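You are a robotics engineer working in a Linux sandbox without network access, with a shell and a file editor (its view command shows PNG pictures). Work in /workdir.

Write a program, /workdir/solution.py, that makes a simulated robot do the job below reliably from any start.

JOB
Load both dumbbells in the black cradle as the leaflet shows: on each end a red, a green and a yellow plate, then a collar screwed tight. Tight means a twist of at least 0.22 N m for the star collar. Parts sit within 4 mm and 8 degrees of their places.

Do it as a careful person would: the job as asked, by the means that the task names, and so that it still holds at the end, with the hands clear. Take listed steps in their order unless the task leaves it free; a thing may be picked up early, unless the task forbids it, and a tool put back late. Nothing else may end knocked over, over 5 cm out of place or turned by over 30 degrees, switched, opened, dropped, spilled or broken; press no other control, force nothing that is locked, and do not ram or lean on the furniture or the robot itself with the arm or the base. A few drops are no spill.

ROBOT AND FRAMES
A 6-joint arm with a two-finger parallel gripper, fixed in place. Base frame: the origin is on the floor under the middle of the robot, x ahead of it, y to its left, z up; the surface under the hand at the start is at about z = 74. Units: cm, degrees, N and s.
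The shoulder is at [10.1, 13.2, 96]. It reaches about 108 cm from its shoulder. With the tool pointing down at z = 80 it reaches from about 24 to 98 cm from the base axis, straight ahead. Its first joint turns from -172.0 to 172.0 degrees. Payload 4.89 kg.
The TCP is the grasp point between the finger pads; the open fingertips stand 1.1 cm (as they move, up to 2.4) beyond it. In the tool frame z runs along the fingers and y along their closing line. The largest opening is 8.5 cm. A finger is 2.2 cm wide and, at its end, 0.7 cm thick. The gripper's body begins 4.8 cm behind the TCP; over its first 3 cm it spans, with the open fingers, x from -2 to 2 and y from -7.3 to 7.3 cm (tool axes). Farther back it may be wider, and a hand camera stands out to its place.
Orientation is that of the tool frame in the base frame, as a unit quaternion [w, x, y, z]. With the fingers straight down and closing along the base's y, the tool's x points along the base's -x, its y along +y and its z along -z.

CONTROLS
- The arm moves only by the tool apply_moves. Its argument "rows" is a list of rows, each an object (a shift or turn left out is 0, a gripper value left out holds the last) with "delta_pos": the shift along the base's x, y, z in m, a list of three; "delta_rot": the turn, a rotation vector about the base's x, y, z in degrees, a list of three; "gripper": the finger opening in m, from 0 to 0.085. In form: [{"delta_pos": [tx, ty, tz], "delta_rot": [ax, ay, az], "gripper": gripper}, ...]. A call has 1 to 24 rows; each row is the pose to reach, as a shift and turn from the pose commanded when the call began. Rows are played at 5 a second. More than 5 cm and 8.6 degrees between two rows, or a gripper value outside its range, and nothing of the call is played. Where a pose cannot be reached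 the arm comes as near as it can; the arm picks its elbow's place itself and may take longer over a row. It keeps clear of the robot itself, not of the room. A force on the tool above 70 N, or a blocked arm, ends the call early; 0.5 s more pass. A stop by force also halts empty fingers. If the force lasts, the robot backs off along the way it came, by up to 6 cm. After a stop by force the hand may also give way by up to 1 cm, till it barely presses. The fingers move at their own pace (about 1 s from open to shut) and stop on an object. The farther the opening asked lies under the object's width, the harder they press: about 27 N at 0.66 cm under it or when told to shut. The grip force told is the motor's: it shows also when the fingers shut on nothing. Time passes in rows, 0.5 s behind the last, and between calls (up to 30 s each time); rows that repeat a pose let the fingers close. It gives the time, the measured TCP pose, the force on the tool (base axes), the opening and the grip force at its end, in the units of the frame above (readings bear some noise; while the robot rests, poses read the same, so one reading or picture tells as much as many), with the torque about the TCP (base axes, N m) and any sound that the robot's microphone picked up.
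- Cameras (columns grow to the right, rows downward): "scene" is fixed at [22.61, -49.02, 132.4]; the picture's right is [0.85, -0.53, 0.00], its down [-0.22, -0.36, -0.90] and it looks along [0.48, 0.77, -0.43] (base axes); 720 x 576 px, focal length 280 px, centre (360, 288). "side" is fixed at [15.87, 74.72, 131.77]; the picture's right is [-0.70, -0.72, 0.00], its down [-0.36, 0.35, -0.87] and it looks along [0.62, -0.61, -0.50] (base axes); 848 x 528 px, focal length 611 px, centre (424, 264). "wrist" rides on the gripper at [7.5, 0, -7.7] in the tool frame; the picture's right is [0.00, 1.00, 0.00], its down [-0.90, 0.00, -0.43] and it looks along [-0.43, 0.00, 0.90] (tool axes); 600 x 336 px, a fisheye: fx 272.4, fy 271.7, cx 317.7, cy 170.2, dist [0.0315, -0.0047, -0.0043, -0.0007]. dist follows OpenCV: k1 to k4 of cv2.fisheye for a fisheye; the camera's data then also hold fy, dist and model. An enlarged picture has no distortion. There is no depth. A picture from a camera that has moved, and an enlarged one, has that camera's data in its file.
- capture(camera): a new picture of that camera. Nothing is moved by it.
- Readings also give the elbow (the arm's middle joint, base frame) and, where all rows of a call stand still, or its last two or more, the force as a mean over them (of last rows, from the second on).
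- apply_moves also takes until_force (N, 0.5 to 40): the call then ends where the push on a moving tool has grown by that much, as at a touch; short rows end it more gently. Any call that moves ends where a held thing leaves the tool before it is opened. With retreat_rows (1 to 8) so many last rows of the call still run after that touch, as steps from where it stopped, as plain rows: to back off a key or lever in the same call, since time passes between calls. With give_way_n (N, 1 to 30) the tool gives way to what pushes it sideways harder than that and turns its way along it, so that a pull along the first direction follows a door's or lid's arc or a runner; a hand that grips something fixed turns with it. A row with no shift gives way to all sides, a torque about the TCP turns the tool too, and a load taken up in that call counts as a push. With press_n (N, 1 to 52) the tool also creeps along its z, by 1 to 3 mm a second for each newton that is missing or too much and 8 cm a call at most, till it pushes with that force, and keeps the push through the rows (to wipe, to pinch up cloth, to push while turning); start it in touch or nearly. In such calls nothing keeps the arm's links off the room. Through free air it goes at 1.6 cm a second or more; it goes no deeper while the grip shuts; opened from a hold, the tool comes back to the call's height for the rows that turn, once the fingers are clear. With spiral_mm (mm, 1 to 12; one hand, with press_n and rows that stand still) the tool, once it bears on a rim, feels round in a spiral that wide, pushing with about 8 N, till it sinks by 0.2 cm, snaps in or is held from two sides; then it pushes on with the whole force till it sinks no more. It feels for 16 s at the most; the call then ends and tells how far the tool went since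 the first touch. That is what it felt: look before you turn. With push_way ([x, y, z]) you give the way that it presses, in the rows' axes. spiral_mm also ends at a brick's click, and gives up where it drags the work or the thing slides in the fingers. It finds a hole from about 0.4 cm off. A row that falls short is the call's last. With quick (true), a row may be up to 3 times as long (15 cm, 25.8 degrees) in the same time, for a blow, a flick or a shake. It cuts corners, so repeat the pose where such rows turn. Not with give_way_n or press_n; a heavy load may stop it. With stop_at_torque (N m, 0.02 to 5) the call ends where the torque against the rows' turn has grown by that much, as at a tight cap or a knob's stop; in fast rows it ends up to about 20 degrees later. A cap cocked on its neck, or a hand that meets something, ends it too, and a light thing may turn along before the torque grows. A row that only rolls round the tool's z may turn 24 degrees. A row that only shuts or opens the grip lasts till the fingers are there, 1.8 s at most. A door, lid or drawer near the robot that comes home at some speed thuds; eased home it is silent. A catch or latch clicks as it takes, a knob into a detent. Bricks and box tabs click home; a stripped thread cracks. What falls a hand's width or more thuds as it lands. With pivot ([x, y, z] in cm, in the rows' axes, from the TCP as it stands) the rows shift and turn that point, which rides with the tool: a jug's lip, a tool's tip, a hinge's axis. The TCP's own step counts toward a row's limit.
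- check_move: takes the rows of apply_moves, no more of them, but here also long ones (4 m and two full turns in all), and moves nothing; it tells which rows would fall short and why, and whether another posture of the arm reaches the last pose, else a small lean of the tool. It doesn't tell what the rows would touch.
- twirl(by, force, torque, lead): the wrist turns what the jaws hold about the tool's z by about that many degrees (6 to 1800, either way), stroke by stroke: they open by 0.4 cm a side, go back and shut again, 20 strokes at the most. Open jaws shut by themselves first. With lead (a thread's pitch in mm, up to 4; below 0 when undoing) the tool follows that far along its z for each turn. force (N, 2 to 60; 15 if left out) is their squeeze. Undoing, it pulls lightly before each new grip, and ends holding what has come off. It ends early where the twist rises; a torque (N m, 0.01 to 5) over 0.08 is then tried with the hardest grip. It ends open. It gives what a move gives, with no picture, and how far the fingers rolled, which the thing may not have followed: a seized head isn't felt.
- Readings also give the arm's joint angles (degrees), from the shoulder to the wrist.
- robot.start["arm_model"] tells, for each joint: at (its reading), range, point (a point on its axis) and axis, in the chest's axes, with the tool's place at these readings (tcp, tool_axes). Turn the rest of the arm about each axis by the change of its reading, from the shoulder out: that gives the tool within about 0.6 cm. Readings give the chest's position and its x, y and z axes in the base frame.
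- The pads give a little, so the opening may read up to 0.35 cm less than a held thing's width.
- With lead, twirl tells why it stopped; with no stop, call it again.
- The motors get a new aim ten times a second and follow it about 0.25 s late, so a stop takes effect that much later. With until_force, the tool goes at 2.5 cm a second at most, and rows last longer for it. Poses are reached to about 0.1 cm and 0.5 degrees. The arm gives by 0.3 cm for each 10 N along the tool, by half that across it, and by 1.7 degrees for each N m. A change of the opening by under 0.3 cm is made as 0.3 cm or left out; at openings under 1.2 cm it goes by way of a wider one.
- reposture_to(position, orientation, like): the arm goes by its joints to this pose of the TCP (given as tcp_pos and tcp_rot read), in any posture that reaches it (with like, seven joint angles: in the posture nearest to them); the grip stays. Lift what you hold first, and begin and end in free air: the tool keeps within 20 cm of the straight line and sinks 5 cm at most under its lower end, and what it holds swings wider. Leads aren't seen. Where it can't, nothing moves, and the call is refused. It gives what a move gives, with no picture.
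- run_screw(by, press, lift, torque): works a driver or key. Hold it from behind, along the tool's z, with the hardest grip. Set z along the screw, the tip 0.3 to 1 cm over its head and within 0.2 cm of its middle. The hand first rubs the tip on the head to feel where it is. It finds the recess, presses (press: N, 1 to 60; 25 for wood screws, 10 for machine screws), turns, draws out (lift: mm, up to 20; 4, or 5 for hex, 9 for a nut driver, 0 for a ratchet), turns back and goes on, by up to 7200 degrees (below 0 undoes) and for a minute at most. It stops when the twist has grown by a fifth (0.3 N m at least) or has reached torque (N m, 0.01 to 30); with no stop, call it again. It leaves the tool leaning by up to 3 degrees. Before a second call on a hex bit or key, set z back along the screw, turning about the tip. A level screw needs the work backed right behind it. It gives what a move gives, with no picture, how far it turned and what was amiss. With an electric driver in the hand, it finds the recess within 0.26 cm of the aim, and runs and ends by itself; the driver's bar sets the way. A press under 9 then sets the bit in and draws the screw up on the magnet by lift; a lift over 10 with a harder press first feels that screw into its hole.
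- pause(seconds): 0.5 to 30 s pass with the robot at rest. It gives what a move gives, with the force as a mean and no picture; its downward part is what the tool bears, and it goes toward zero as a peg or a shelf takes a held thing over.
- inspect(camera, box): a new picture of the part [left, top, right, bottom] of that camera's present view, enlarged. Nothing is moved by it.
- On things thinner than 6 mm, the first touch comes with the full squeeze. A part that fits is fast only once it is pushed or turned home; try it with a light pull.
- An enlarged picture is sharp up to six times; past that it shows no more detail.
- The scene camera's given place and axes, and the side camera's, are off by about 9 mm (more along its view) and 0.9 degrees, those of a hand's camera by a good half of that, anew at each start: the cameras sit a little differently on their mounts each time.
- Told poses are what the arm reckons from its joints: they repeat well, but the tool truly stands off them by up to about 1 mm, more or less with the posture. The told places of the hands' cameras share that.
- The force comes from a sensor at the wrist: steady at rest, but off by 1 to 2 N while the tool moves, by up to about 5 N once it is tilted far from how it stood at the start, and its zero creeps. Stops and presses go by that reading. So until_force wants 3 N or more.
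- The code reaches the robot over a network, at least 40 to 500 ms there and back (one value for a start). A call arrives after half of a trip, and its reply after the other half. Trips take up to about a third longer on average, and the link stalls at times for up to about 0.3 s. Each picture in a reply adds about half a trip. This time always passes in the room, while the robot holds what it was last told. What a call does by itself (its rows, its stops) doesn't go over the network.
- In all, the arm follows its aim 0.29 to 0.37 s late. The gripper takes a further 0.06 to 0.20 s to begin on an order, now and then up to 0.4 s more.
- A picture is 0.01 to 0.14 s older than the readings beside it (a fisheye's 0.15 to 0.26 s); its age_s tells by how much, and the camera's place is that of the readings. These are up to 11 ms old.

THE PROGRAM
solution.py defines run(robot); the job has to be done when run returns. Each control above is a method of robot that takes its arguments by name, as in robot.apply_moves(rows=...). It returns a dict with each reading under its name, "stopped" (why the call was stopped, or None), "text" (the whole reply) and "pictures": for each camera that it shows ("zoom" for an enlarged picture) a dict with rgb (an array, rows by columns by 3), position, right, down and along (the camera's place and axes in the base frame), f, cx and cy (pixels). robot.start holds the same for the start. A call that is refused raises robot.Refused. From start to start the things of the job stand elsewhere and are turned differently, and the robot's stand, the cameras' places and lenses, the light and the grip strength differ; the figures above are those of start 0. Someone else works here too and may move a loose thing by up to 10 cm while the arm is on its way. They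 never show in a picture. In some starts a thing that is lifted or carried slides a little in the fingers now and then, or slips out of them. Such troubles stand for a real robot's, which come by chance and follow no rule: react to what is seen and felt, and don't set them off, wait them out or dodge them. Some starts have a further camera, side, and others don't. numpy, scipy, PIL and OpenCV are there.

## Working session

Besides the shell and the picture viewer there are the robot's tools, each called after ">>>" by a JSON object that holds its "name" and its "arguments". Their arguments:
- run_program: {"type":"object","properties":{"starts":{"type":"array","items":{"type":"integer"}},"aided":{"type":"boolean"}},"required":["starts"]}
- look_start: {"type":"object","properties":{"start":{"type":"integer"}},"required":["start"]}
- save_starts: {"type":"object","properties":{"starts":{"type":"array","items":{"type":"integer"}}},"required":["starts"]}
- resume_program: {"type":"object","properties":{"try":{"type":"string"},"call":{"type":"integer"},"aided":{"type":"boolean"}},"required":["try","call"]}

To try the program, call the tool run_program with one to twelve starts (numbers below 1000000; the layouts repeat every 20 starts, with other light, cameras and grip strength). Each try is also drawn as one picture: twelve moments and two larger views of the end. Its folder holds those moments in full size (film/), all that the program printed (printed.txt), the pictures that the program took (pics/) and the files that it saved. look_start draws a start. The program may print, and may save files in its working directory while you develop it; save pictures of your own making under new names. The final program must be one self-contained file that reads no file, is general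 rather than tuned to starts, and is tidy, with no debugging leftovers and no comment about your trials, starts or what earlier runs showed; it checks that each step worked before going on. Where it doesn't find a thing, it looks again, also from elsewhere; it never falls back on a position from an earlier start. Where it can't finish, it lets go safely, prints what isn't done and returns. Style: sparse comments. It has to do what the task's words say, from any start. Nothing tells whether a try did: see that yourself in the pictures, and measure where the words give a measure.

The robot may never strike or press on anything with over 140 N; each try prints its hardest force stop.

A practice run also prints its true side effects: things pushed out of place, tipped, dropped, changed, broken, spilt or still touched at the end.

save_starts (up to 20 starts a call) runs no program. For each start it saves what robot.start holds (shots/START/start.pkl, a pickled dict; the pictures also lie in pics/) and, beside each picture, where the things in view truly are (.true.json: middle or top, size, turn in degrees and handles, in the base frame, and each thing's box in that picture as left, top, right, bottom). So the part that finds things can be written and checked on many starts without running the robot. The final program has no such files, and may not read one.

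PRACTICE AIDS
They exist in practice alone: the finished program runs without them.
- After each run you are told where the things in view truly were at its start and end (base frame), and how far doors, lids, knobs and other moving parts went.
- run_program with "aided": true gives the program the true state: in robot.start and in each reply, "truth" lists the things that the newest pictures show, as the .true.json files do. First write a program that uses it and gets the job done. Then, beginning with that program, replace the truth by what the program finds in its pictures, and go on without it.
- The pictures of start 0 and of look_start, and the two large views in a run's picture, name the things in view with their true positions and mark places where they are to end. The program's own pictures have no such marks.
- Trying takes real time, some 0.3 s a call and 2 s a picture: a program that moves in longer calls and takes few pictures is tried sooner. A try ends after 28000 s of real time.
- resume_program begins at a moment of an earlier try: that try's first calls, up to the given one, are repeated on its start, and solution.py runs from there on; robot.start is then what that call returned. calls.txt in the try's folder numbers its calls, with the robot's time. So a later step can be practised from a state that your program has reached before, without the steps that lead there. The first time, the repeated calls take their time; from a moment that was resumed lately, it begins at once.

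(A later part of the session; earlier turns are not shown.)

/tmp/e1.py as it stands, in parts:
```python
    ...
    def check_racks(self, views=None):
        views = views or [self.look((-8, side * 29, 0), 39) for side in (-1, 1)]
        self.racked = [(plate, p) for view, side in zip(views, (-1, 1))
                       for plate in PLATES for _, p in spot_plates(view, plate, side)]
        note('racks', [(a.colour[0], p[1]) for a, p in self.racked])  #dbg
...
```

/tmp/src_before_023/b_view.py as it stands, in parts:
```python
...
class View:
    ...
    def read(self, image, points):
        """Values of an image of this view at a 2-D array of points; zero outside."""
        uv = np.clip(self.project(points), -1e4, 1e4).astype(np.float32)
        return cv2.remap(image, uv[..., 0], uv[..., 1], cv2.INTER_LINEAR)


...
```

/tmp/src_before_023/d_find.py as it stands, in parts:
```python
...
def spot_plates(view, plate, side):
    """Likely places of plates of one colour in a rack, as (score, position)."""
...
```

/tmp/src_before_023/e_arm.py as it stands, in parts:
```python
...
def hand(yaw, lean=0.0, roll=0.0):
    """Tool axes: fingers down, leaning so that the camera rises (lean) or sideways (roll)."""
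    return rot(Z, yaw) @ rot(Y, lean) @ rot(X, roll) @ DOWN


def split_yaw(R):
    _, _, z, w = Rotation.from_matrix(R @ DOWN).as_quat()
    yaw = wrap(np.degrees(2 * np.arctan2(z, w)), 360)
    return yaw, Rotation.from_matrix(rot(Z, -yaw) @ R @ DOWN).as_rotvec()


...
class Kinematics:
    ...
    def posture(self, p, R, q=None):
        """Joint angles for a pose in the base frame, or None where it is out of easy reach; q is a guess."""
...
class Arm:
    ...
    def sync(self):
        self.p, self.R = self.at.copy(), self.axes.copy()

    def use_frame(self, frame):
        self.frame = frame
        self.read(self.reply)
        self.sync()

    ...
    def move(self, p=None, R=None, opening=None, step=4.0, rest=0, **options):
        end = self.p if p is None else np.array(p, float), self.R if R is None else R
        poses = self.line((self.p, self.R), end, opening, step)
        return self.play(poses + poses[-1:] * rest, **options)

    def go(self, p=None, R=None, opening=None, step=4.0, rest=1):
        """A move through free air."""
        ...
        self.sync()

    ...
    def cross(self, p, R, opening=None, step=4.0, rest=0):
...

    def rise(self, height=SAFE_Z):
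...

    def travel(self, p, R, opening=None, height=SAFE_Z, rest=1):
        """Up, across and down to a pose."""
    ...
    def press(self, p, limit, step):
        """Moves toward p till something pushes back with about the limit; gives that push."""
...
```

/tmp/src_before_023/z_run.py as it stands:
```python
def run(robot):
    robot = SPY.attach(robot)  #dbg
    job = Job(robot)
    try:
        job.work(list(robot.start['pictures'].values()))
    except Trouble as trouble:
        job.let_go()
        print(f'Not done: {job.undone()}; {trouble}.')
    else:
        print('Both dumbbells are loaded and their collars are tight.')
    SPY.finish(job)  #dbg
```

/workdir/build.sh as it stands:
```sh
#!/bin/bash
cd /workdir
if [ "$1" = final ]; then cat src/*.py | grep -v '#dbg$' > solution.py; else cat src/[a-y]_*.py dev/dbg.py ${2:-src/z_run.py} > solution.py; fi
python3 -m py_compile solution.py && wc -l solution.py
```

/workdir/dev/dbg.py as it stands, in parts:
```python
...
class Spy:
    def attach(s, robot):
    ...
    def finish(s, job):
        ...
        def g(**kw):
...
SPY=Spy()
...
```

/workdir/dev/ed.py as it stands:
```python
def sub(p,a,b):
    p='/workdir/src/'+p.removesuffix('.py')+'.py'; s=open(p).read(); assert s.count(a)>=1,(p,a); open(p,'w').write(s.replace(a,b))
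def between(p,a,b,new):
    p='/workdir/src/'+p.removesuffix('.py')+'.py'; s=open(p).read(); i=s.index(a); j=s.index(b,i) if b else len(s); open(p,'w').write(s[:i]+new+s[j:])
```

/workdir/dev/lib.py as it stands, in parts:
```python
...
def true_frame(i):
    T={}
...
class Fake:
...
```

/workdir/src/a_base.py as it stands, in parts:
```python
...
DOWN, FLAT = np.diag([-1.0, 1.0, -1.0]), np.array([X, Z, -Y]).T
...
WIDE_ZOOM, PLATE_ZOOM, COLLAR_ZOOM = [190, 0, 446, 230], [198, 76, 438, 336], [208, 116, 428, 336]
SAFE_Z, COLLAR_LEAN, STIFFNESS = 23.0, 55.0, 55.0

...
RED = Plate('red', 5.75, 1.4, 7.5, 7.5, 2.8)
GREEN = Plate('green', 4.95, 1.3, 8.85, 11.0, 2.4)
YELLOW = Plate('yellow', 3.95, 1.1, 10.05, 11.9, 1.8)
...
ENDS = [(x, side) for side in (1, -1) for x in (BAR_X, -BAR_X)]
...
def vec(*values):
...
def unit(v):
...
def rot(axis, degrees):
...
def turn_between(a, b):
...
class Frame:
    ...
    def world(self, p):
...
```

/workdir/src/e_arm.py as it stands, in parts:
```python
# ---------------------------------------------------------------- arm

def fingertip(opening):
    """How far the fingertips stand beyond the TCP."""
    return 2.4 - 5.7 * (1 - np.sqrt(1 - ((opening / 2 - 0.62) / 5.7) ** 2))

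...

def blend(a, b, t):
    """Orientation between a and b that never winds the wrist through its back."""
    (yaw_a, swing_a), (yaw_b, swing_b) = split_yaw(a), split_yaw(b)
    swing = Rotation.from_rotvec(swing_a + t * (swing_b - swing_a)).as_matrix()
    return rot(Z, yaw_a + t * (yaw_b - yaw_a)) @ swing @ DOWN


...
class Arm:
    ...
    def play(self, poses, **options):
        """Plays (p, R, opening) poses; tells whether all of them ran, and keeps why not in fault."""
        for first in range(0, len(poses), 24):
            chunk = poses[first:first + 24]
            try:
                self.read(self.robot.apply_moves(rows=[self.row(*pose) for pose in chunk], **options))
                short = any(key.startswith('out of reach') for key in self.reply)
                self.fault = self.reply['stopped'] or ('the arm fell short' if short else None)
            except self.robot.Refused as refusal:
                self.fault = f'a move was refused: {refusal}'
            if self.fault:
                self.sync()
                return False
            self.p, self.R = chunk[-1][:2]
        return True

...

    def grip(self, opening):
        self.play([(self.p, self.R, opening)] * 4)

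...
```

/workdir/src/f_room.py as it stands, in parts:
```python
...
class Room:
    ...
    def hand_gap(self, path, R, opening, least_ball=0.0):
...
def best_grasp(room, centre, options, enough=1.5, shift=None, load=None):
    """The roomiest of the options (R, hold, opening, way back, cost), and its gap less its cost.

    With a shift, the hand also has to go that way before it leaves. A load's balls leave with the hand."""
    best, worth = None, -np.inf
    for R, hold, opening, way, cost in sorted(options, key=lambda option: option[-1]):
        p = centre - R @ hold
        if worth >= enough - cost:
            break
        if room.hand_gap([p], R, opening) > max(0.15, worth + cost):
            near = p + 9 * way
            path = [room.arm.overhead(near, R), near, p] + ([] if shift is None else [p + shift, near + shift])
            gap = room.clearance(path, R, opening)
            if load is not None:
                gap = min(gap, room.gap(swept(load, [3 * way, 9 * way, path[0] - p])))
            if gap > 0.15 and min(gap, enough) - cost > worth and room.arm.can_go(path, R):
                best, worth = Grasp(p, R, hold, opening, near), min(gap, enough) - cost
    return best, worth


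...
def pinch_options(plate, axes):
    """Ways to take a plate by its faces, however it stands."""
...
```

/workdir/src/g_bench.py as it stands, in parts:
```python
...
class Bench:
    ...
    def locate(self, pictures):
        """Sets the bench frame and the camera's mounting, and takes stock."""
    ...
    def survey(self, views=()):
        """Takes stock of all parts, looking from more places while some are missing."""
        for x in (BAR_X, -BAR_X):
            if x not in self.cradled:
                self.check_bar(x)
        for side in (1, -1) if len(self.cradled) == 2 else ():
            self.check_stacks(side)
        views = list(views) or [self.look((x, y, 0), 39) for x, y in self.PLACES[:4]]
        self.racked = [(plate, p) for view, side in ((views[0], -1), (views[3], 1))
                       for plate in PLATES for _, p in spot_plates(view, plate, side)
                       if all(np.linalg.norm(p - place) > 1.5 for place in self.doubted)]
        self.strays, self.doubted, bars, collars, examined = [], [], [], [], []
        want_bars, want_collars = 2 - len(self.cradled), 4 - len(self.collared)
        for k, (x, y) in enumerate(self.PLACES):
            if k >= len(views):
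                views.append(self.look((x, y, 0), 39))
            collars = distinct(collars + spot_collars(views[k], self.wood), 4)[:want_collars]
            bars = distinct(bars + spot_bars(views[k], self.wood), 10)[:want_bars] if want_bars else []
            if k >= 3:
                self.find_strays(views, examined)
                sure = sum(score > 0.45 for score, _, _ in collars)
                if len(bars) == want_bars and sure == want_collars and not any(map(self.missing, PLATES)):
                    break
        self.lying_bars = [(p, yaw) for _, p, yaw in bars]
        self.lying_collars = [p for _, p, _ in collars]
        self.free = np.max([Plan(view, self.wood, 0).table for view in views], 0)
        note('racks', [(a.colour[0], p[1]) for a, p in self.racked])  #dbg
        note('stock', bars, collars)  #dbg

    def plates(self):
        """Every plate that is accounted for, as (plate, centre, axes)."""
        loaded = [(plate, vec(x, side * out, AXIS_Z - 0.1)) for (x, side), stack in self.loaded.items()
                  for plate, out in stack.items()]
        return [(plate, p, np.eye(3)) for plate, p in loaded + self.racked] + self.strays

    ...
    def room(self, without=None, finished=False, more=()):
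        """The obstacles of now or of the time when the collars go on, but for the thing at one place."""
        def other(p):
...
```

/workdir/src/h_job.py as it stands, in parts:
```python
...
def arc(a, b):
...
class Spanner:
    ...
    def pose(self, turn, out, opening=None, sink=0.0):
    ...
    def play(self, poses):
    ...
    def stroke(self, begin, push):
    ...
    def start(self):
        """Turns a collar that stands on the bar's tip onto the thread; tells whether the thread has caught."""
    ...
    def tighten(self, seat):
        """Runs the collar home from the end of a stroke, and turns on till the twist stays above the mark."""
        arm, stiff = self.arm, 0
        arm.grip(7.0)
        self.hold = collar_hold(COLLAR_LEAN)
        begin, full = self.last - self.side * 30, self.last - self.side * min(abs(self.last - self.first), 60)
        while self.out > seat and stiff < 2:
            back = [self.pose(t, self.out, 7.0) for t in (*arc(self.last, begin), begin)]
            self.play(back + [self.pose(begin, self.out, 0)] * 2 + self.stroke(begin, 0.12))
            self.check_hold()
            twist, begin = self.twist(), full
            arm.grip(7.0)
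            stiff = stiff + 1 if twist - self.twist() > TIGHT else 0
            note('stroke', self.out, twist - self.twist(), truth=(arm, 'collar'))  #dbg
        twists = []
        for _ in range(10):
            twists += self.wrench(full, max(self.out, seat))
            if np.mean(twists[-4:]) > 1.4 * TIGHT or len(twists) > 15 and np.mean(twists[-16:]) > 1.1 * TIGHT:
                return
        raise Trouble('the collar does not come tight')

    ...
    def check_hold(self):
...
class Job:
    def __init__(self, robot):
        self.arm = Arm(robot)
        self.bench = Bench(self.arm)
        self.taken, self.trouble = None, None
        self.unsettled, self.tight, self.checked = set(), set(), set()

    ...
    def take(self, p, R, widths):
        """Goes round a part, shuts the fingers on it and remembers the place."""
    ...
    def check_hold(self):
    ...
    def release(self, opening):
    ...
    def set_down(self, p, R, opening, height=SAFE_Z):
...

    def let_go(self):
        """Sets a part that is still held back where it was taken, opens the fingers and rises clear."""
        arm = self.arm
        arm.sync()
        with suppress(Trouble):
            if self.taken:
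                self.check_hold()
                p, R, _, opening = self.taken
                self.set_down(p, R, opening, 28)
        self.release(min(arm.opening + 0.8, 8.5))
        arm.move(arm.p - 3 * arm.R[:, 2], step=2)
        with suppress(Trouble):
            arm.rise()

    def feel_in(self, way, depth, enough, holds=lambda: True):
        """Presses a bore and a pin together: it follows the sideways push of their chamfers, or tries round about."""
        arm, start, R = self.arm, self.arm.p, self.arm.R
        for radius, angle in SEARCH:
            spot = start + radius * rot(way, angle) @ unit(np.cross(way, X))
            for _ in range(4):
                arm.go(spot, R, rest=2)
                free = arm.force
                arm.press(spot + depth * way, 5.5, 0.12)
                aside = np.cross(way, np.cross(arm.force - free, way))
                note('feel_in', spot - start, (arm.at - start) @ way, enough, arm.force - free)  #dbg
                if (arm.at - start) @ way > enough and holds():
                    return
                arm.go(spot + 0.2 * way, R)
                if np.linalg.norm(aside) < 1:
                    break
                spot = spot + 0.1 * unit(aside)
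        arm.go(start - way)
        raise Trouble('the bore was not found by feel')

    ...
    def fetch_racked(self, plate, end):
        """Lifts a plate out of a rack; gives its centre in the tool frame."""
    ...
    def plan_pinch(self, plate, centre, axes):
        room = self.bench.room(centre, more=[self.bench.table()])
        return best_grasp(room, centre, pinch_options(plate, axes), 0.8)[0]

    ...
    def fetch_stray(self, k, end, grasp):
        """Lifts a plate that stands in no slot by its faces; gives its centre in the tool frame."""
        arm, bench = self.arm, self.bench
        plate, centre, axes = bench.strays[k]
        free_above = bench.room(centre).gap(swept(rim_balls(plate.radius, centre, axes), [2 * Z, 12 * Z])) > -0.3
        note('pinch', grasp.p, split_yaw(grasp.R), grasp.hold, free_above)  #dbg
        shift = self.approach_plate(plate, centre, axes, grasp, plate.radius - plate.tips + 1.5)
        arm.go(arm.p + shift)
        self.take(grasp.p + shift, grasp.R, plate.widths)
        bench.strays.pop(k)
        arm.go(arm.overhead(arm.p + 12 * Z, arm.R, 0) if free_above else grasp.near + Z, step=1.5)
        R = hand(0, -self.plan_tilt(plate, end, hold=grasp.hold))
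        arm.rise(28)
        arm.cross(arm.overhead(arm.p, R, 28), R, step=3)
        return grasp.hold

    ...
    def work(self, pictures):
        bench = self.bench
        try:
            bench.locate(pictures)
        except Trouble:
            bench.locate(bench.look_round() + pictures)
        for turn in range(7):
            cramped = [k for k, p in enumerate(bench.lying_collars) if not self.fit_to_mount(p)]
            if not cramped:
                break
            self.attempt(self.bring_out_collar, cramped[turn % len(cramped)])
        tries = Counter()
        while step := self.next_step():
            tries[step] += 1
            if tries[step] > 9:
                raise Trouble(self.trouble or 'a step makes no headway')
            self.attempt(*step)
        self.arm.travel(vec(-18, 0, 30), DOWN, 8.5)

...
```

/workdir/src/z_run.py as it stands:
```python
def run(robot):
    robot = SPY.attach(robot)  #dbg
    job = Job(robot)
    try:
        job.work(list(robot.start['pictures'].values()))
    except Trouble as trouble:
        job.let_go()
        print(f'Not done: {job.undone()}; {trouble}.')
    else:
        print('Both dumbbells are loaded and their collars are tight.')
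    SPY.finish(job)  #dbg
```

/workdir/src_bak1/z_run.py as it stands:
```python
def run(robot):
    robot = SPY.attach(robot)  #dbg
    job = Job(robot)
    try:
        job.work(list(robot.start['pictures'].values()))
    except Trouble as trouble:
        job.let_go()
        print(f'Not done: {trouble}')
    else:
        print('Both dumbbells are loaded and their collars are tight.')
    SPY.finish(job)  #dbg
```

```bash
cd /workdir; cp -r src src_bak025; python3 - <<'E'
exec(open('/workdir/dev/ed.py').read())
sub('e_arm',"""# ---------------------------------------------------------------- arm
""","""# ---------------------------------------------------------------- arm

SHORT = 'the arm fell short'

""")
sub('e_arm',"('the arm fell short' if short else None)","(SHORT if short else None)")
sub('e_arm',"""def blend(a, b, t):""","""def off_seam(R):
    \"\"\"R, turned a little if its yaw is so near half a turn that the wrist might unwind the wrong way.\"\"\"
    yaw = split_yaw(R)[0]
    return rot(Z, np.clip(yaw, -176, 176) - yaw) @ R


def blend(a, b, t):""")
sub('e_arm',"""    def grip(self, opening):""","""    def unwind(self):
        \"\"\"Goes by the joints, well above everything, to the usual posture.\"\"\"
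        with suppress(Trouble):
            self.rise(32)
        p, R, like = self.frame.world(HOME), self.frame.R @ DOWN, np.zeros(len(self.reply['joint angles']))
        q = self.kinematics.posture(p, R)
        like[self.kinematics.used] = self.kinematics.zero if q is None else q
        quaternion = np.roll(Rotation.from_matrix(R).as_quat(), 1)
        with suppress(self.robot.Refused):
            self.read(self.robot.reposture_to(position=p.tolist(), orientation=quaternion.tolist(), like=like.tolist()))
        self.sync()

    def grip(self, opening):""")
sub('a_base',"""SAFE_Z, COLLAR_LEAN""","""HOME = np.array([-18.0, 0.0, 32.0])
SAFE_Z, COLLAR_LEAN""")
sub('f_room',"""        p = centre - R @ hold
        if worth >= enough - cost:
            break
""","""        if worth >= enough - cost:
            break
        R = off_seam(R)
        p = centre - R @ hold
""")
sub('h_job',"self.arm.travel(vec(-18, 0, 30), DOWN, 8.5)","self.arm.travel(HOME, DOWN, 8.5)")
between('h_job',"    def let_go(self):","    def feel_in",'''    def let_go(self):
        """Sets a part that is still held back where it was taken, else straight down, and rises clear."""
        arm = self.arm
        arm.sync()
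        if arm.fault == SHORT and arm.p[2] > 18:
            arm.unwind()
        with suppress(Trouble):
            if self.taken:
                self.check_hold()
                p, R, _, opening = self.taken
                self.set_down(p, R, opening, 28)
        with suppress(Trouble):
            if self.taken:
                self.check_hold()
                arm.press(arm.p * (1, 1, 0), 5, 0.4)
        self.release(min(arm.opening + 0.8, 8.5))
        arm.move(arm.p - 3 * arm.R[:, 2], step=2)
        with suppress(Trouble):
            arm.rise()

''')
sub('h_job',"""            for _ in range(4):
                arm.go(spot, R, rest=2)""","""            for _ in range(5):
                arm.go(spot, R, rest=2)""")
sub('h_job',"np.linalg.norm(aside) < 1:","np.linalg.norm(aside) < 0.7:")
sub('h_job',"""        return best_grasp(room, centre, pinch_options(plate, axes), 0.8)[0]""","""        options = [(R, *rest, cost + sum(np.linalg.norm(turn_between(R, old)) < 25 for old in self.missed))
                   for R, *rest, cost in pinch_options(plate, axes)]
        return best_grasp(room, centre, options, 0.8)[0]""")
sub('h_job',"""        self.take(grasp.p + shift, grasp.R, plate.widths)
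        bench.strays.pop(k)""","""        self.missed.append(grasp.R)
        self.take(grasp.p + shift, grasp.R, plate.widths)
        self.missed.clear()
        bench.strays.pop(k)""")
sub('h_job',"self.taken, self.trouble = None, None","self.taken, self.trouble, self.missed = None, None, []")
sub('h_job',"tries[step] > 9","tries[step] > 14")
sub('g_bench',"""        self.racked = [(plate, p) for view, side in ((views[0], -1), (views[3], 1))
                       for plate in PLATES for _, p in spot_plates(view, plate, side)
                       if all(np.linalg.norm(p - place) > 1.5 for place in self.doubted)]
        self.strays, self.doubted, bars, collars, examined = [], [], [], [], []""","""        self.check_racks({-1: views[0], 1: views[3]})
        self.strays, bars, collars, examined = [], [], [], []""")
sub('g_bench',"""    def plates(self):
""","""    def check_racks(self, views):
        \"\"\"Notes the plates in the slots; one that is hidden now is kept till a close look finds it gone.\"\"\"
        seen = [(plate, p) for side, view in views.items() for plate in PLATES for _, p in spot_plates(view, plate, side)]
        hidden = [(plate, p) for plate, p in self.racked if all(abs(p[1] - other[1]) > 1.5 for _, other in seen)]
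        self.racked = [(plate, p) for plate, p in seen + hidden
                       if all(np.linalg.norm(p - place) > 1.5 for place in self.doubted)]
        self.doubted = []

    def plates(self):
""")
between('h_job',"        while self.out > seat and stiff < 2:","            self.check_hold()","""        while self.out > seat and stiff < 2:
            deeper = min(self.out - seat, 0.25)
            back = [self.pose(t, self.out - deeper, 7.0) for t in (*arc(self.last, begin), begin)]
            self.play(back + [self.pose(begin, self.out - deeper, 0)] * 2 + self.stroke(begin, deeper + 0.12))
""")
E
grep -n "def spot_plates" -A28 src/d_find.py; cat dev/lib.py; cat dev/t41.py
```

```text
133:def spot_plates(view, plate, side):
134-    """Likely places of plates of one colour in a rack, as (score, position)."""
135-    image, body, scores = colour_map(view.rgb, plate.colour), plate_part(plate), []
136-    ys = side * np.arange(RACK_Y[0] - 2, RACK_Y[1] + 2.1, 0.25)
137-    arc = np.radians(np.arange(-75, 30, 5.0))
138-    rim = np.c_[np.sin(arc), 0 * arc, np.cos(arc)] * plate.radius + (RACK_X, 0, RACK_FLOOR + plate.radius)
139-    seen = view.read(image, rim + ys[:, None, None] * Y).mean(1)
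140-    for y in ys:
141-        mask = paint(view, [body + (RACK_X, y, RACK_FLOOR + plate.radius)])
142-        border = cv2.dilate(mask, np.ones((7, 7), np.uint8)) - mask
143-        scores.append(cv2.mean(image, mask)[0] - cv2.mean(image, border)[0])
144-    scores = np.array(scores) * seen
145-    tops = (scores > 0.35) & (scores == ndimage.maximum_filter(scores, 23))
146-    return [(s, vec(RACK_X, y, RACK_FLOOR + plate.radius)) for s, y in zip(scores[tops], ys[tops])]
147-
148-
149-def spot_on_bar(view, plate, x, side):
150-    """The place along a bar's end where a plate's colour shows most."""
151-    arc, ys = np.radians(np.arange(-60, 40, 4.0)), side * np.arange(6, 14, 0.1)
152-    rim = np.c_[np.sin(arc), 0 * arc, np.cos(arc)] * plate.radius + (x, 0, AXIS_Z - 0.1)
153-    seen = view.read(colour_map(view.rgb, plate.colour), rim + ys[:, None, None] * Y).mean(1)
154-    return vec(x, ys[ndimage.uniform_filter1d(seen, int(plate.thick * 10) | 1).argmax()], AXIS_Z - 0.1)
155-
156-
157-def fit_plate(views, plate, p, R, spread, reaches, cover=()):
158-    """Centre, axes and share found of a plate whose axis is near R's y."""
159-    body, images = plate_part(plate), [-plate_shade(view, plate) for view in views]
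160-
161-    def axes(x):
import glob,json,pickle,sys,time,os
for _f in sorted(glob.glob('/workdir/src/[a-y]_*.py')): exec(compile(open(_f).read(),_f,'exec'))
np.set_printoptions(precision=2,suppress=True,linewidth=170)
def true_frame(i):
    T={}
    for f in glob.glob(f'/workdir/shots/{i%20}/pics/*.true.json'):
        for t in json.load(open(f))['things']: T[(t['name'],tuple(t['centre']))]=t
    P=np.array([t['centre'][:2] for t in T.values() if 'plate' in t['name']])
    m=P.mean(0); u=np.linalg.svd(P-m)[2][0]; u*=np.sign(u[1]); yaw=np.degrees(np.arctan2(-u[0],u[1]))
    return Frame([*(m-7.5*np.array([u[1],-u[0]])),74],yaw), list(T.values())
def mont(out,ims,cols,sc=1):
    ims=[cv2.resize(np.ascontiguousarray(i if i.ndim==3 else np.dstack([i]*3)),None,fx=sc,fy=sc,interpolation=cv2.INTER_AREA if sc<1 else cv2.INTER_CUBIC) for i in ims]
    ims=[i if i.dtype==np.uint8 else np.clip(i*255,0,255).astype(np.uint8) for i in ims]
    h=max(i.shape[0] for i in ims); w=max(i.shape[1] for i in ims); rows=-(-len(ims)//cols)
    M=np.zeros((rows*h,cols*w,3),np.uint8)
    for k,i in enumerate(ims): M[k//cols*h:k//cols*h+i.shape[0],k%cols*w:k%cols*w+i.shape[1]]=i
    cv2.imwrite(out,M[...,::-1])
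def load(run):
    out=[]
    for f in sorted(glob.glob(f'/workdir/runs/{run}/shot_*.pkl')):
        d=pickle.load(open(f,'rb'))
        for v in d['pictures'].values(): v['rgb']=cv2.imdecode(v['rgb'],1)
        d['pic']=list(d['pictures'].values())[0]; d['zoom']='zoom' in d['pictures']; out.append(d)
    return out
SURVEY=[1,2,3,5,6,8,9,10,11,12,14,15]
def tool(s,F):
    w,x,y,z=s['state']['tcp_rot']
    return F.local(s['state']['tcp_pos']),F.R.T@Rotation.from_quat([x,y,z,w]).as_matrix()
def view(s,F,eye=np.zeros(6)):
    p,R=tool(s,F)
    return View(s['pic'],F,eye,placed(finger_parts(s['state']['gripper_width']),p,R))
def draw(v,parts,cover=(),col=(255,0,255),img=None,sc=1):
    img=cv2.resize(v.rgb,None,fx=sc,fy=sc,interpolation=cv2.INTER_CUBIC) if img is None else img
    for p in outline(v,parts,cover,gap=3/sc)[4]:
        q=np.round((p+.5)*sc-.5).astype(int); img[q[1],q[0]]=col
    return img
def note(*a): pass
class Fake:
    def __init__(s,i): s.start=pickle.load(open(f'/workdir/shots/{i}/start.pkl','rb'))
def shot(run,n):
    d=pickle.load(open(f'/workdir/runs/{run}/shot_{n:03d}.pkl','rb'))
    for v in d['pictures'].values(): v['rgb']=cv2.imdecode(v['rgb'],1)
    if 'cal' not in d:
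        l=[l for l in open(f'/workdir/runs/{run}/log.txt') if 'calibrated' in l][-1].replace('[','').replace(']','').split()[3:]; l=np.array(l,float); d['cal']=(l[:3],l[3],l[4:10])
    d['pic']=list(d['pictures'].values())[0]; F=Frame(*d['cal'][:2]); d['F']=F; d['view']=view(d,F,d['cal'][2]); d['at'],d['axes']=tool(d,F); return d
def shots(run,tag):
    return [int(l.split()[3]) for l in open(f'/workdir/runs/{run}/log.txt') if ' shot ' in l and tag in l]
def wood_of(run): return table_warmth(shot(run,10)['view'])
Fake.check_move=lambda s,rows: {}
exec(open('/workdir/dev/lib.py').read())
def note(*a,**k): pass
for i in range(20):
    job=Job(Fake(i)); F,T=true_frame(i); job.arm.use_frame(F); b=job.bench; arm=job.arm
    b.leaflet=(vec(21,0,0),0); b.edge=(-24,0); room=b.room(finished=True)
    row=''
    for end in ENDS:
        sp=Spanner(arm,room,end); lo,hi=sorted((sp.first,sp.last)); g=[]
        for t in np.arange(lo,hi+.1,2.5):
            p,R,_=sp.pose(t,COLLAR_SEAT-0.3); q=arm.joints(p,R); W=wrist_balls(arm,q); g.append((room.gap(W),t,q))
        m=min(g,key=lambda a:a[0]); row+=' | %5.1f %5.1f gap %4.1f@%3d'%(lo,hi,m[0],m[1])
        if i==10 and end==(7,1):
            for gg,t,q in g[-8:]:
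                W=wrist_balls(arm,q); k=np.argmin([room.gap(W[j:j+1]) for j in range(len(W))]); print('   ',t,round(gg,2),k,W[k],q)
    print(i,F.origin[:2].round(),row)
```

```bash
cd /workdir; grep "racks" runs/025_start21/log.txt | head -3 | cut -c1-300; cat > dev/t43.py <<'E'
exec(open('/workdir/dev/lib.py').read())
def note(*a,**k): pass
job=Job(Fake(1)); F,T=true_frame(1); job.arm.use_frame(F); b=job.bench; arm=job.arm
b.leaflet=(vec(21,0,0),0); b.edge=(-24,0); b.cradled={7.0:0,-7.0:0}
b.racked=[(YELLOW,vec(7.5,y,4.55)) for y in (23.75,32.8)]+[(GREEN,vec(7.5,41.5,5.55))]
for e in ENDS: b.loaded[e][RED]=7.5
n=unit(vec(0,0.82,-0.57)); axes=Rotation.align_vectors([n],[Y])[0].as_matrix()
b.strays=[(GREEN,vec(7.48,30.65,7.0),axes)]
for k in range(5):
    t=time.time(); g=job.plan_pinch(*b.strays[0])
    if g is None: print(None); break
    print(g.p,split_yaw(g.R),g.hold,b.room(b.strays[0][1]).hand_gap([g.p],g.R,g.opening),time.time()-t); job.missed.append(g.R)
E
python3 dev/t43.py; grep -v "shot\|cradled\| stack\|stray?\|stock\|racks" runs/025_start21/log.txt | awk '$1>=575 && $1<=735' | cut -c1-200 | head -40
```

```text
  26   46.4 racks ((r -28.25) (r -32.75) (g -23.75) (g -37.25) (y -19.50) (y -41.50) (r 19.50) (r 37.25) (g 28.25) (g 41.50) (y 23.75) (y 32.75))
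 373  619.6 racks ((g -23.75) (g -37.25) (y -19.50) (y -41.50) (g 41.50) (y 23.75))
 432  735.3 racks ((g -23.75) (g -37.25) (y -19.50) (y -41.50) (g 41.50) (y 23.75))
[ 8.59 33.86 11.61] (np.float64(3.141387743566952), array([-0.61, -0.15,  0.  ])) [2.07 0.   5.34] 0.614151948558483 0.21081113815307617
[ 5.63 33.74 11.45] (np.float64(13.015807907600333), array([-0.65, -0.6 ,  0.  ])) [2.07 0.   5.34] 0.5734751289915181 0.26943302154541016
[ 7.71 33.95 11.76] (np.float64(176.00000000000398), array([0.61, 0.  , 0.  ])) [0.  0.  5.8] 0.8667567295679923 0.4185788631439209
[ 4.18 33.25 10.74] (np.float64(24.75566143481285), array([-0.76, -1.03,  0.  ])) [3.15 0.   4.65] 0.41549169308471434 0.5941698551177979
[ 5.11 33.61 11.26] (np.float64(-163.37019228214797), array([ 0.68,  0.75, -0.  ])) [-2.45  0.    5.14] 0.5158785013787011 0.8581836223602295
 584 1033.4 STEP load_plate (green (7.00 1))
 585 1033.4 pinch [9.08 33.04 10.80] (1.38 [-0.57 0.01 0.00]) [1.65 0.00 4.43] True
 589 1042.2 plate again [7.45 30.62 7.07] [7.48 30.63 7.06] 0.59 T bench [7.35 30.69 6.88] tool [1.62 0.28 8.67] yaw -90.0 tilt 58
 597 1060.2 TROUBLE the part is not in the fingers
 618 1101.2 examined green [7.52 30.48 7.17] [0.01 -0.80 0.60] 0.63
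 624 1115.4 examined yellow [7.66 32.82 4.27] [-0.03 0.99 0.12] 0.34
 632 1132.8 examined yellow [7.61 33.00 4.44] [-0.05 0.99 0.10] 0.32
 642 1155.5 STEP load_plate (green (7.00 1))
 646 1155.5 pinch [6.01 33.18 10.75] (13.85 [-0.69 -0.57 0.00]) [1.65 0.00 4.43] True
 650 1164.7 plate again [7.52 30.48 7.17] [7.51 30.48 7.14] 0.70 T bench [7.45 30.59 6.98] tool [1.80 0.21 8.41] yaw -90.0 tilt 55
 659 1179.1 TROUBLE something is in the way of the fingers
 680 1221.7 examined green [7.42 30.65 7.01] [-0.00 0.83 -0.56] 0.65
 686 1235.9 examined yellow [7.73 32.82 4.24] [-0.02 0.99 0.11] 0.33
 694 1253.3 examined yellow [7.66 32.95 4.28] [-0.05 0.99 0.13] 0.31
 704 1276.4 STEP load_plate (green (7.00 1))
 707 1276.4 pinch [6.68 33.25 10.89] (9.26 [-0.61 -0.45 0.00]) [1.65 0.00 4.43] True
 711 1284.8 plate again [7.42 30.65 7.01] [7.40 30.62 7.04] 0.53 T bench [7.35 30.69 6.88] tool [1.79 0.21 8.50] yaw -89.0 tilt 57
 721 1301.8 take 1.28 [-3.05 0.60 6.79]
 722 1304.8 plate plan None (0.50 12)
 728 1313.9 plate in hand [0.13 -0.01 -0.36] 1.00 T bench [6.94 15.19 10.08] tool [1.73 0.04 4.86] yaw -178.0 tilt 89
 734 1325.6 feel_in [0.00 0.00 0.00] 1.45 1.45 [0.54 5.25 1.62]
```

```bash
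cd /workdir; cat > dev/ex16.py <<'E'
def run(robot):
    robot = SPY.attach(robot)
    job = Job(robot); b=job.bench; arm=job.arm
    b.locate(list(robot.start['pictures'].values()))
    end=(7.0,1)
    job.fetch_racked(GREEN,end)
    arm.travel(vec(-11,-14,28),hand(-170,50))
    arm.play([(arm.p,hand(-176,50)),(arm.p,hand(-183,50)),(arm.p,hand(-183,50))]); arm.sync()
    note('q',arm.reply['joint angles'],split_yaw(arm.R))
    try:
        arm.cross(arm.p,hand(0,-12))
    except Trouble as t:
        note('TROUBLE',t,arm.reply['joint angles'])
        job.let_go()
    note('q',arm.reply['joint angles'],arm.p)
    b.survey()
    SPY.finish(job)
E
./build.sh dbg dev/ex16.py
```

```text
2001 solution.py
```

>>> {"name": "run_program", "arguments": {"starts": [8], "aided": true}}

```text
start 8: the program ran to its end; ended at 123 s after 59 calls; force stops 0; side effects: none; picture: runs/026_start8/film.png
truly, at the start (base frame, cm): dumbbell bar middle [71.5, 22.5, 76.1], turned -165.0 degrees; large red plate middle [86.5, 29.1, 80.3], turned 0.0 degrees; medium green plate middle [86.5, 33.5, 79.6], turned 0.0 degrees; small yellow plate middle [86.5, 24.7, 78.6], turned 0.0 degrees; large red plate middle [86.5, 11.5, 80.3], turned 0.0 degrees; medium green plate middle [86.5, 20.3, 79.6], turned 0.0 degrees; small yellow plate middle [86.5, 15.9, 78.6], turned 0.0 degrees; dumbbell bar middle [63.6, -30.7, 76.1], turned 101.0 degrees; large red plate middle [86.5, -36.3, 80.3], turned 0.0 degrees; medium green plate middle [86.5, -31.9, 79.6], turned 0.0 degrees; small yellow plate middle [86.5, -27.5, 78.6], turned 0.0 degrees; large red plate middle [86.5, -40.7, 80.3], turned 0.0 degrees; medium green plate middle [86.5, -45.1, 79.6], turned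 0.0 degrees; small yellow plate middle [86.5, -49.5, 78.6], turned 0.0 degrees; star collar middle [74.5, -21.0, 74.9], turned 33.0 degrees; star collar middle [57.8, -0.3, 74.9], turned -39.0 degrees
truly, at the end (base frame, cm): dumbbell bar middle [71.5, 22.5, 76.1], turned -165.0 degrees; large red plate middle [86.5, 29.1, 80.3], turned 0.0 degrees; medium green plate middle [86.5, 33.5, 79.6], turned 0.0 degrees; small yellow plate middle [86.5, 24.7, 78.6], turned 0.0 degrees; large red plate middle [86.5, 11.5, 80.3], turned 0.0 degrees; medium green plate middle [86.5, 20.3, 79.6], turned 63.0 degrees; small yellow plate middle [86.5, 15.9, 78.6], turned 0.0 degrees; dumbbell bar middle [63.6, -30.7, 76.1], turned 101.0 degrees; large red plate middle [86.5, -36.3, 80.3], turned 0.0 degrees; medium green plate middle [86.5, -31.9, 79.6], turned 0.0 degrees; small yellow plate middle [86.5, -27.5, 78.6], turned 0.0 degrees; large red plate middle [86.5, -40.7, 80.3], turned 0.0 degrees; medium green plate middle [86.5, -45.1, 79.6], turned 0.0 degrees; small yellow plate middle [86.5, -49.5, 78.6], turned 0.0 degrees; star collar middle [74.5, -21.0, 74.9], turned 33.0 degrees; star collar middle [57.8, -0.3, 74.9], turned -39.0 degrees
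```

```bash
cd /workdir; tail -32 runs/026_start8/log.txt | grep -v shot | cut -c1-220 | head -20; awk '/^[0-9]/{n=$1} n>=33 && n<=48' runs/026_start8/replies.txt | cut -c1-220
```

```text
  26   45.9 stock ((0.93 [-7.50 30.50 2.10] 14.00) (0.90 [-15.25 -23.25 2.10] 10.00)) ((0.78 [-3.63 -28.52 0.90] -22.48) (0.75 [-4.51 -13.13 0.90] -88.26) (0.68 [-21.27 7.70 0.90] 22.62) (0.50 [13.15 12.19 0.90] 20.50))
  26   45.9 plate plan [7.50 28.25 5.55] (0.50 12)
  28   57.5 racked [7.50 28.25 5.55] [7.48 28.31 5.55] [0.16 -0.00 0.00] 0.67
  32   66.0 take 1.29 [-1.06 -0.41 1.36]
  36   77.2 q (-41.90 13.80 0.00 118.70 175.20 61.30 152.70) (176.85 [-0.00 0.87 0.00])
  37   79.0 TROUBLE the arm fell short (-32.90 12.80 0.00 114.70 168.80 85.80 175.30)
  43   95.8 set down [7.29 28.31 10.33] [0.03 -0.07 0.06]
  47  102.7 q (5.10 41.70 0.00 61.70 115.30 90.70 4.80) [6.68 28.18 22.97]
  49  105.7 cradled 7.00 [7.05 -0.33 10.50] 0.60 0.07
  49  105.7 cradled 7.00 [7.06 0.56 10.50] 0.50 0.09
  49  105.7 cradled 7.00 [6.92 -0.39 10.50] 0.20 0.06
  49  105.7 cradled 7.00 [7.01 1.74 10.50] 0.32 0.02
  49  105.7 cradled 7.00 [6.93 -1.98 10.50] -1.32 0.13
  49  105.7 cradled 7.00 [6.98 2.97 10.50] 0.12 0.10
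  49  105.7 cradled 7.00 [6.95 -2.03 10.50] -1.39 0.14
  51  108.5 cradled -7.00 [-7.04 0.00 10.50] -0.22 0.07
  51  108.5 cradled -7.00 [-6.91 0.85 10.50] -0.96 0.08
  51  108.5 cradled -7.00 [-7.00 -0.87 10.50] -0.42 0.08
  51  108.5 cradled -7.00 [-6.91 1.90 10.50] -0.78 0.15
  51  108.5 cradled -7.00 [-6.93 -1.77 10.50] -0.61 0.10
33 apply_moves {'rows': 9} t 68.6 p [86.37, 20.37, 96.74] F [-1.1, -0.8, -4.0] None T [0.13, -0.1, 0.03] w 1.29 | None | None
      near medium green plate [86.5, 20.4, 91.9] -97.0 89
34 apply_moves {'rows': 24} t 74.2 p [69.07, -19.41, 101.78] F [-2.3, 0.2, -2.1] None T [-0.13, 0.3, -0.09] w 1.29 | None | None
      near medium green plate [72.8, -18.0, 99.0] 21.0 90
35 apply_moves {'rows': 3} t 75.7 p [67.98, -21.93, 102.07] F [-2.2, 0.7, -1.3] None T [-0.11, 0.47, -0.08] w 1.29 | None | None
      near medium green plate [72.1, -21.2, 99.6] 10.0 90
36 apply_moves {'rows': 3} t 77.2 p [67.98, -22.0, 102.02] F [-1.9, -0.1, -0.8] None T [0.06, 0.55, 0.03] w 1.29 | None | None
      near medium green plate [72.1, -22.2, 99.6] -3.0 90
37 apply_moves {'rows': 24} t 79.0 p [67.97, -22.07, 102.03] F [-0.7, -0.5, -0.9] None T [0.31, 0.46, 0.07] w 1.29 | None | None
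      near medium green plate [71.3, -23.7, 99.0] -26.0 90
38 apply_moves {'rows': 2} t 80.2 p [67.89, -22.1, 106.04] F [-1.0, -0.6, -0.9] None T [0.34, 0.41, 0.07] w 1.29 | None | None
      near medium green plate [71.3, -23.7, 103.0] -26.0 90
39 reposture_to {'position': [61.009858790092125, -7.9451335242438486, 106.03081887485953], 'orientation': [0.0, 7.281367136956339e-05, 0.9999999973490846, 0.0], 'like': [-22.168272244762505, 7.503256163256444, 0.0, 94.1
      near medium green plate [60.2, -7.9, 101.2] -178.0 90
40 apply_moves {'rows': 12} t 88.5 p [86.31, 20.33, 102.06] F [-0.4, -0.7, -4.2] None T [0.1, -0.02, 0.02] w 1.29 | None | None
      near medium green plate [86.5, 20.3, 97.2] -107.0 90
41 apply_moves {'rows': 2} t 89.7 p [86.26, 20.36, 96.33] F [-0.4, 0.0, -3.8] None T [0.02, 0.0, 0.0] w 1.29 | None | None
      near medium green plate [86.5, 20.4, 91.5] -58.0 90
42 apply_moves {'rows': 6} t 91.7 p [86.33, 20.37, 87.9] F [-0.9, -0.2, -3.6] None T [0.02, -0.07, 0.02] w 1.29 | None | None
      near medium green plate [86.5, 20.4, 83.1] -35.0 90
43 apply_moves {'rows': 17, 'until_force': 5} t 95.8 p [86.34, 20.29, 84.42] F [-0.8, 0.3, -0.9] [-1.35, 0.06, 2.71] T [-0.01, 0.02, 0.01] w 1.29 | stopped in row 17: the force on the tool changed by as much as was asked
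      near medium green plate [86.5, 20.3, 79.6] -45.0 90
44 apply_moves {'rows': 4} t 97.8 p [86.34, 20.29, 84.42] F [-0.6, 0.2, 1.6] [-0.71, 0.19, 1.23] T [-0.02, -0.03, 0.01] w 2.97 | None | None
      near medium green plate [86.5, 20.3, 79.6] 63.0 90
45 apply_moves {'rows': 4} t 99.8 p [86.34, 20.29, 84.42] F [-0.6, 0.1, 1.6] [-0.66, 0.17, 1.64] T [0.01, -0.02, 0.01] w 3.75 | None | None
      near medium green plate [86.5, 20.3, 79.6] 63.0 90
46 apply_moves {'rows': 2} t 101.1 p [85.68, 20.33, 87.32] F [-0.4, -0.1, 1.1] None T [0.03, -0.02, -0.02] w 3.75 | None | None
      near medium green plate [86.5, 20.3, 79.6] 63.0 90
47 apply_moves {'rows': 4} t 102.7 p [85.69, 20.23, 97.0] F [-0.6, 0.0, 1.0] None T [0.01, -0.01, -0.02] w 3.75 | None | None
      near medium green plate [86.5, 20.3, 79.6] 63.0 90
48 apply_moves {'rows': 11} t 105.7 p [89.53, -7.89, 97.87] F [0.0, 0.9, -0.5] [-0.6, 0.87, -0.17] T [-0.14, 0.0, 0.03] w 8.51 | None | None
```

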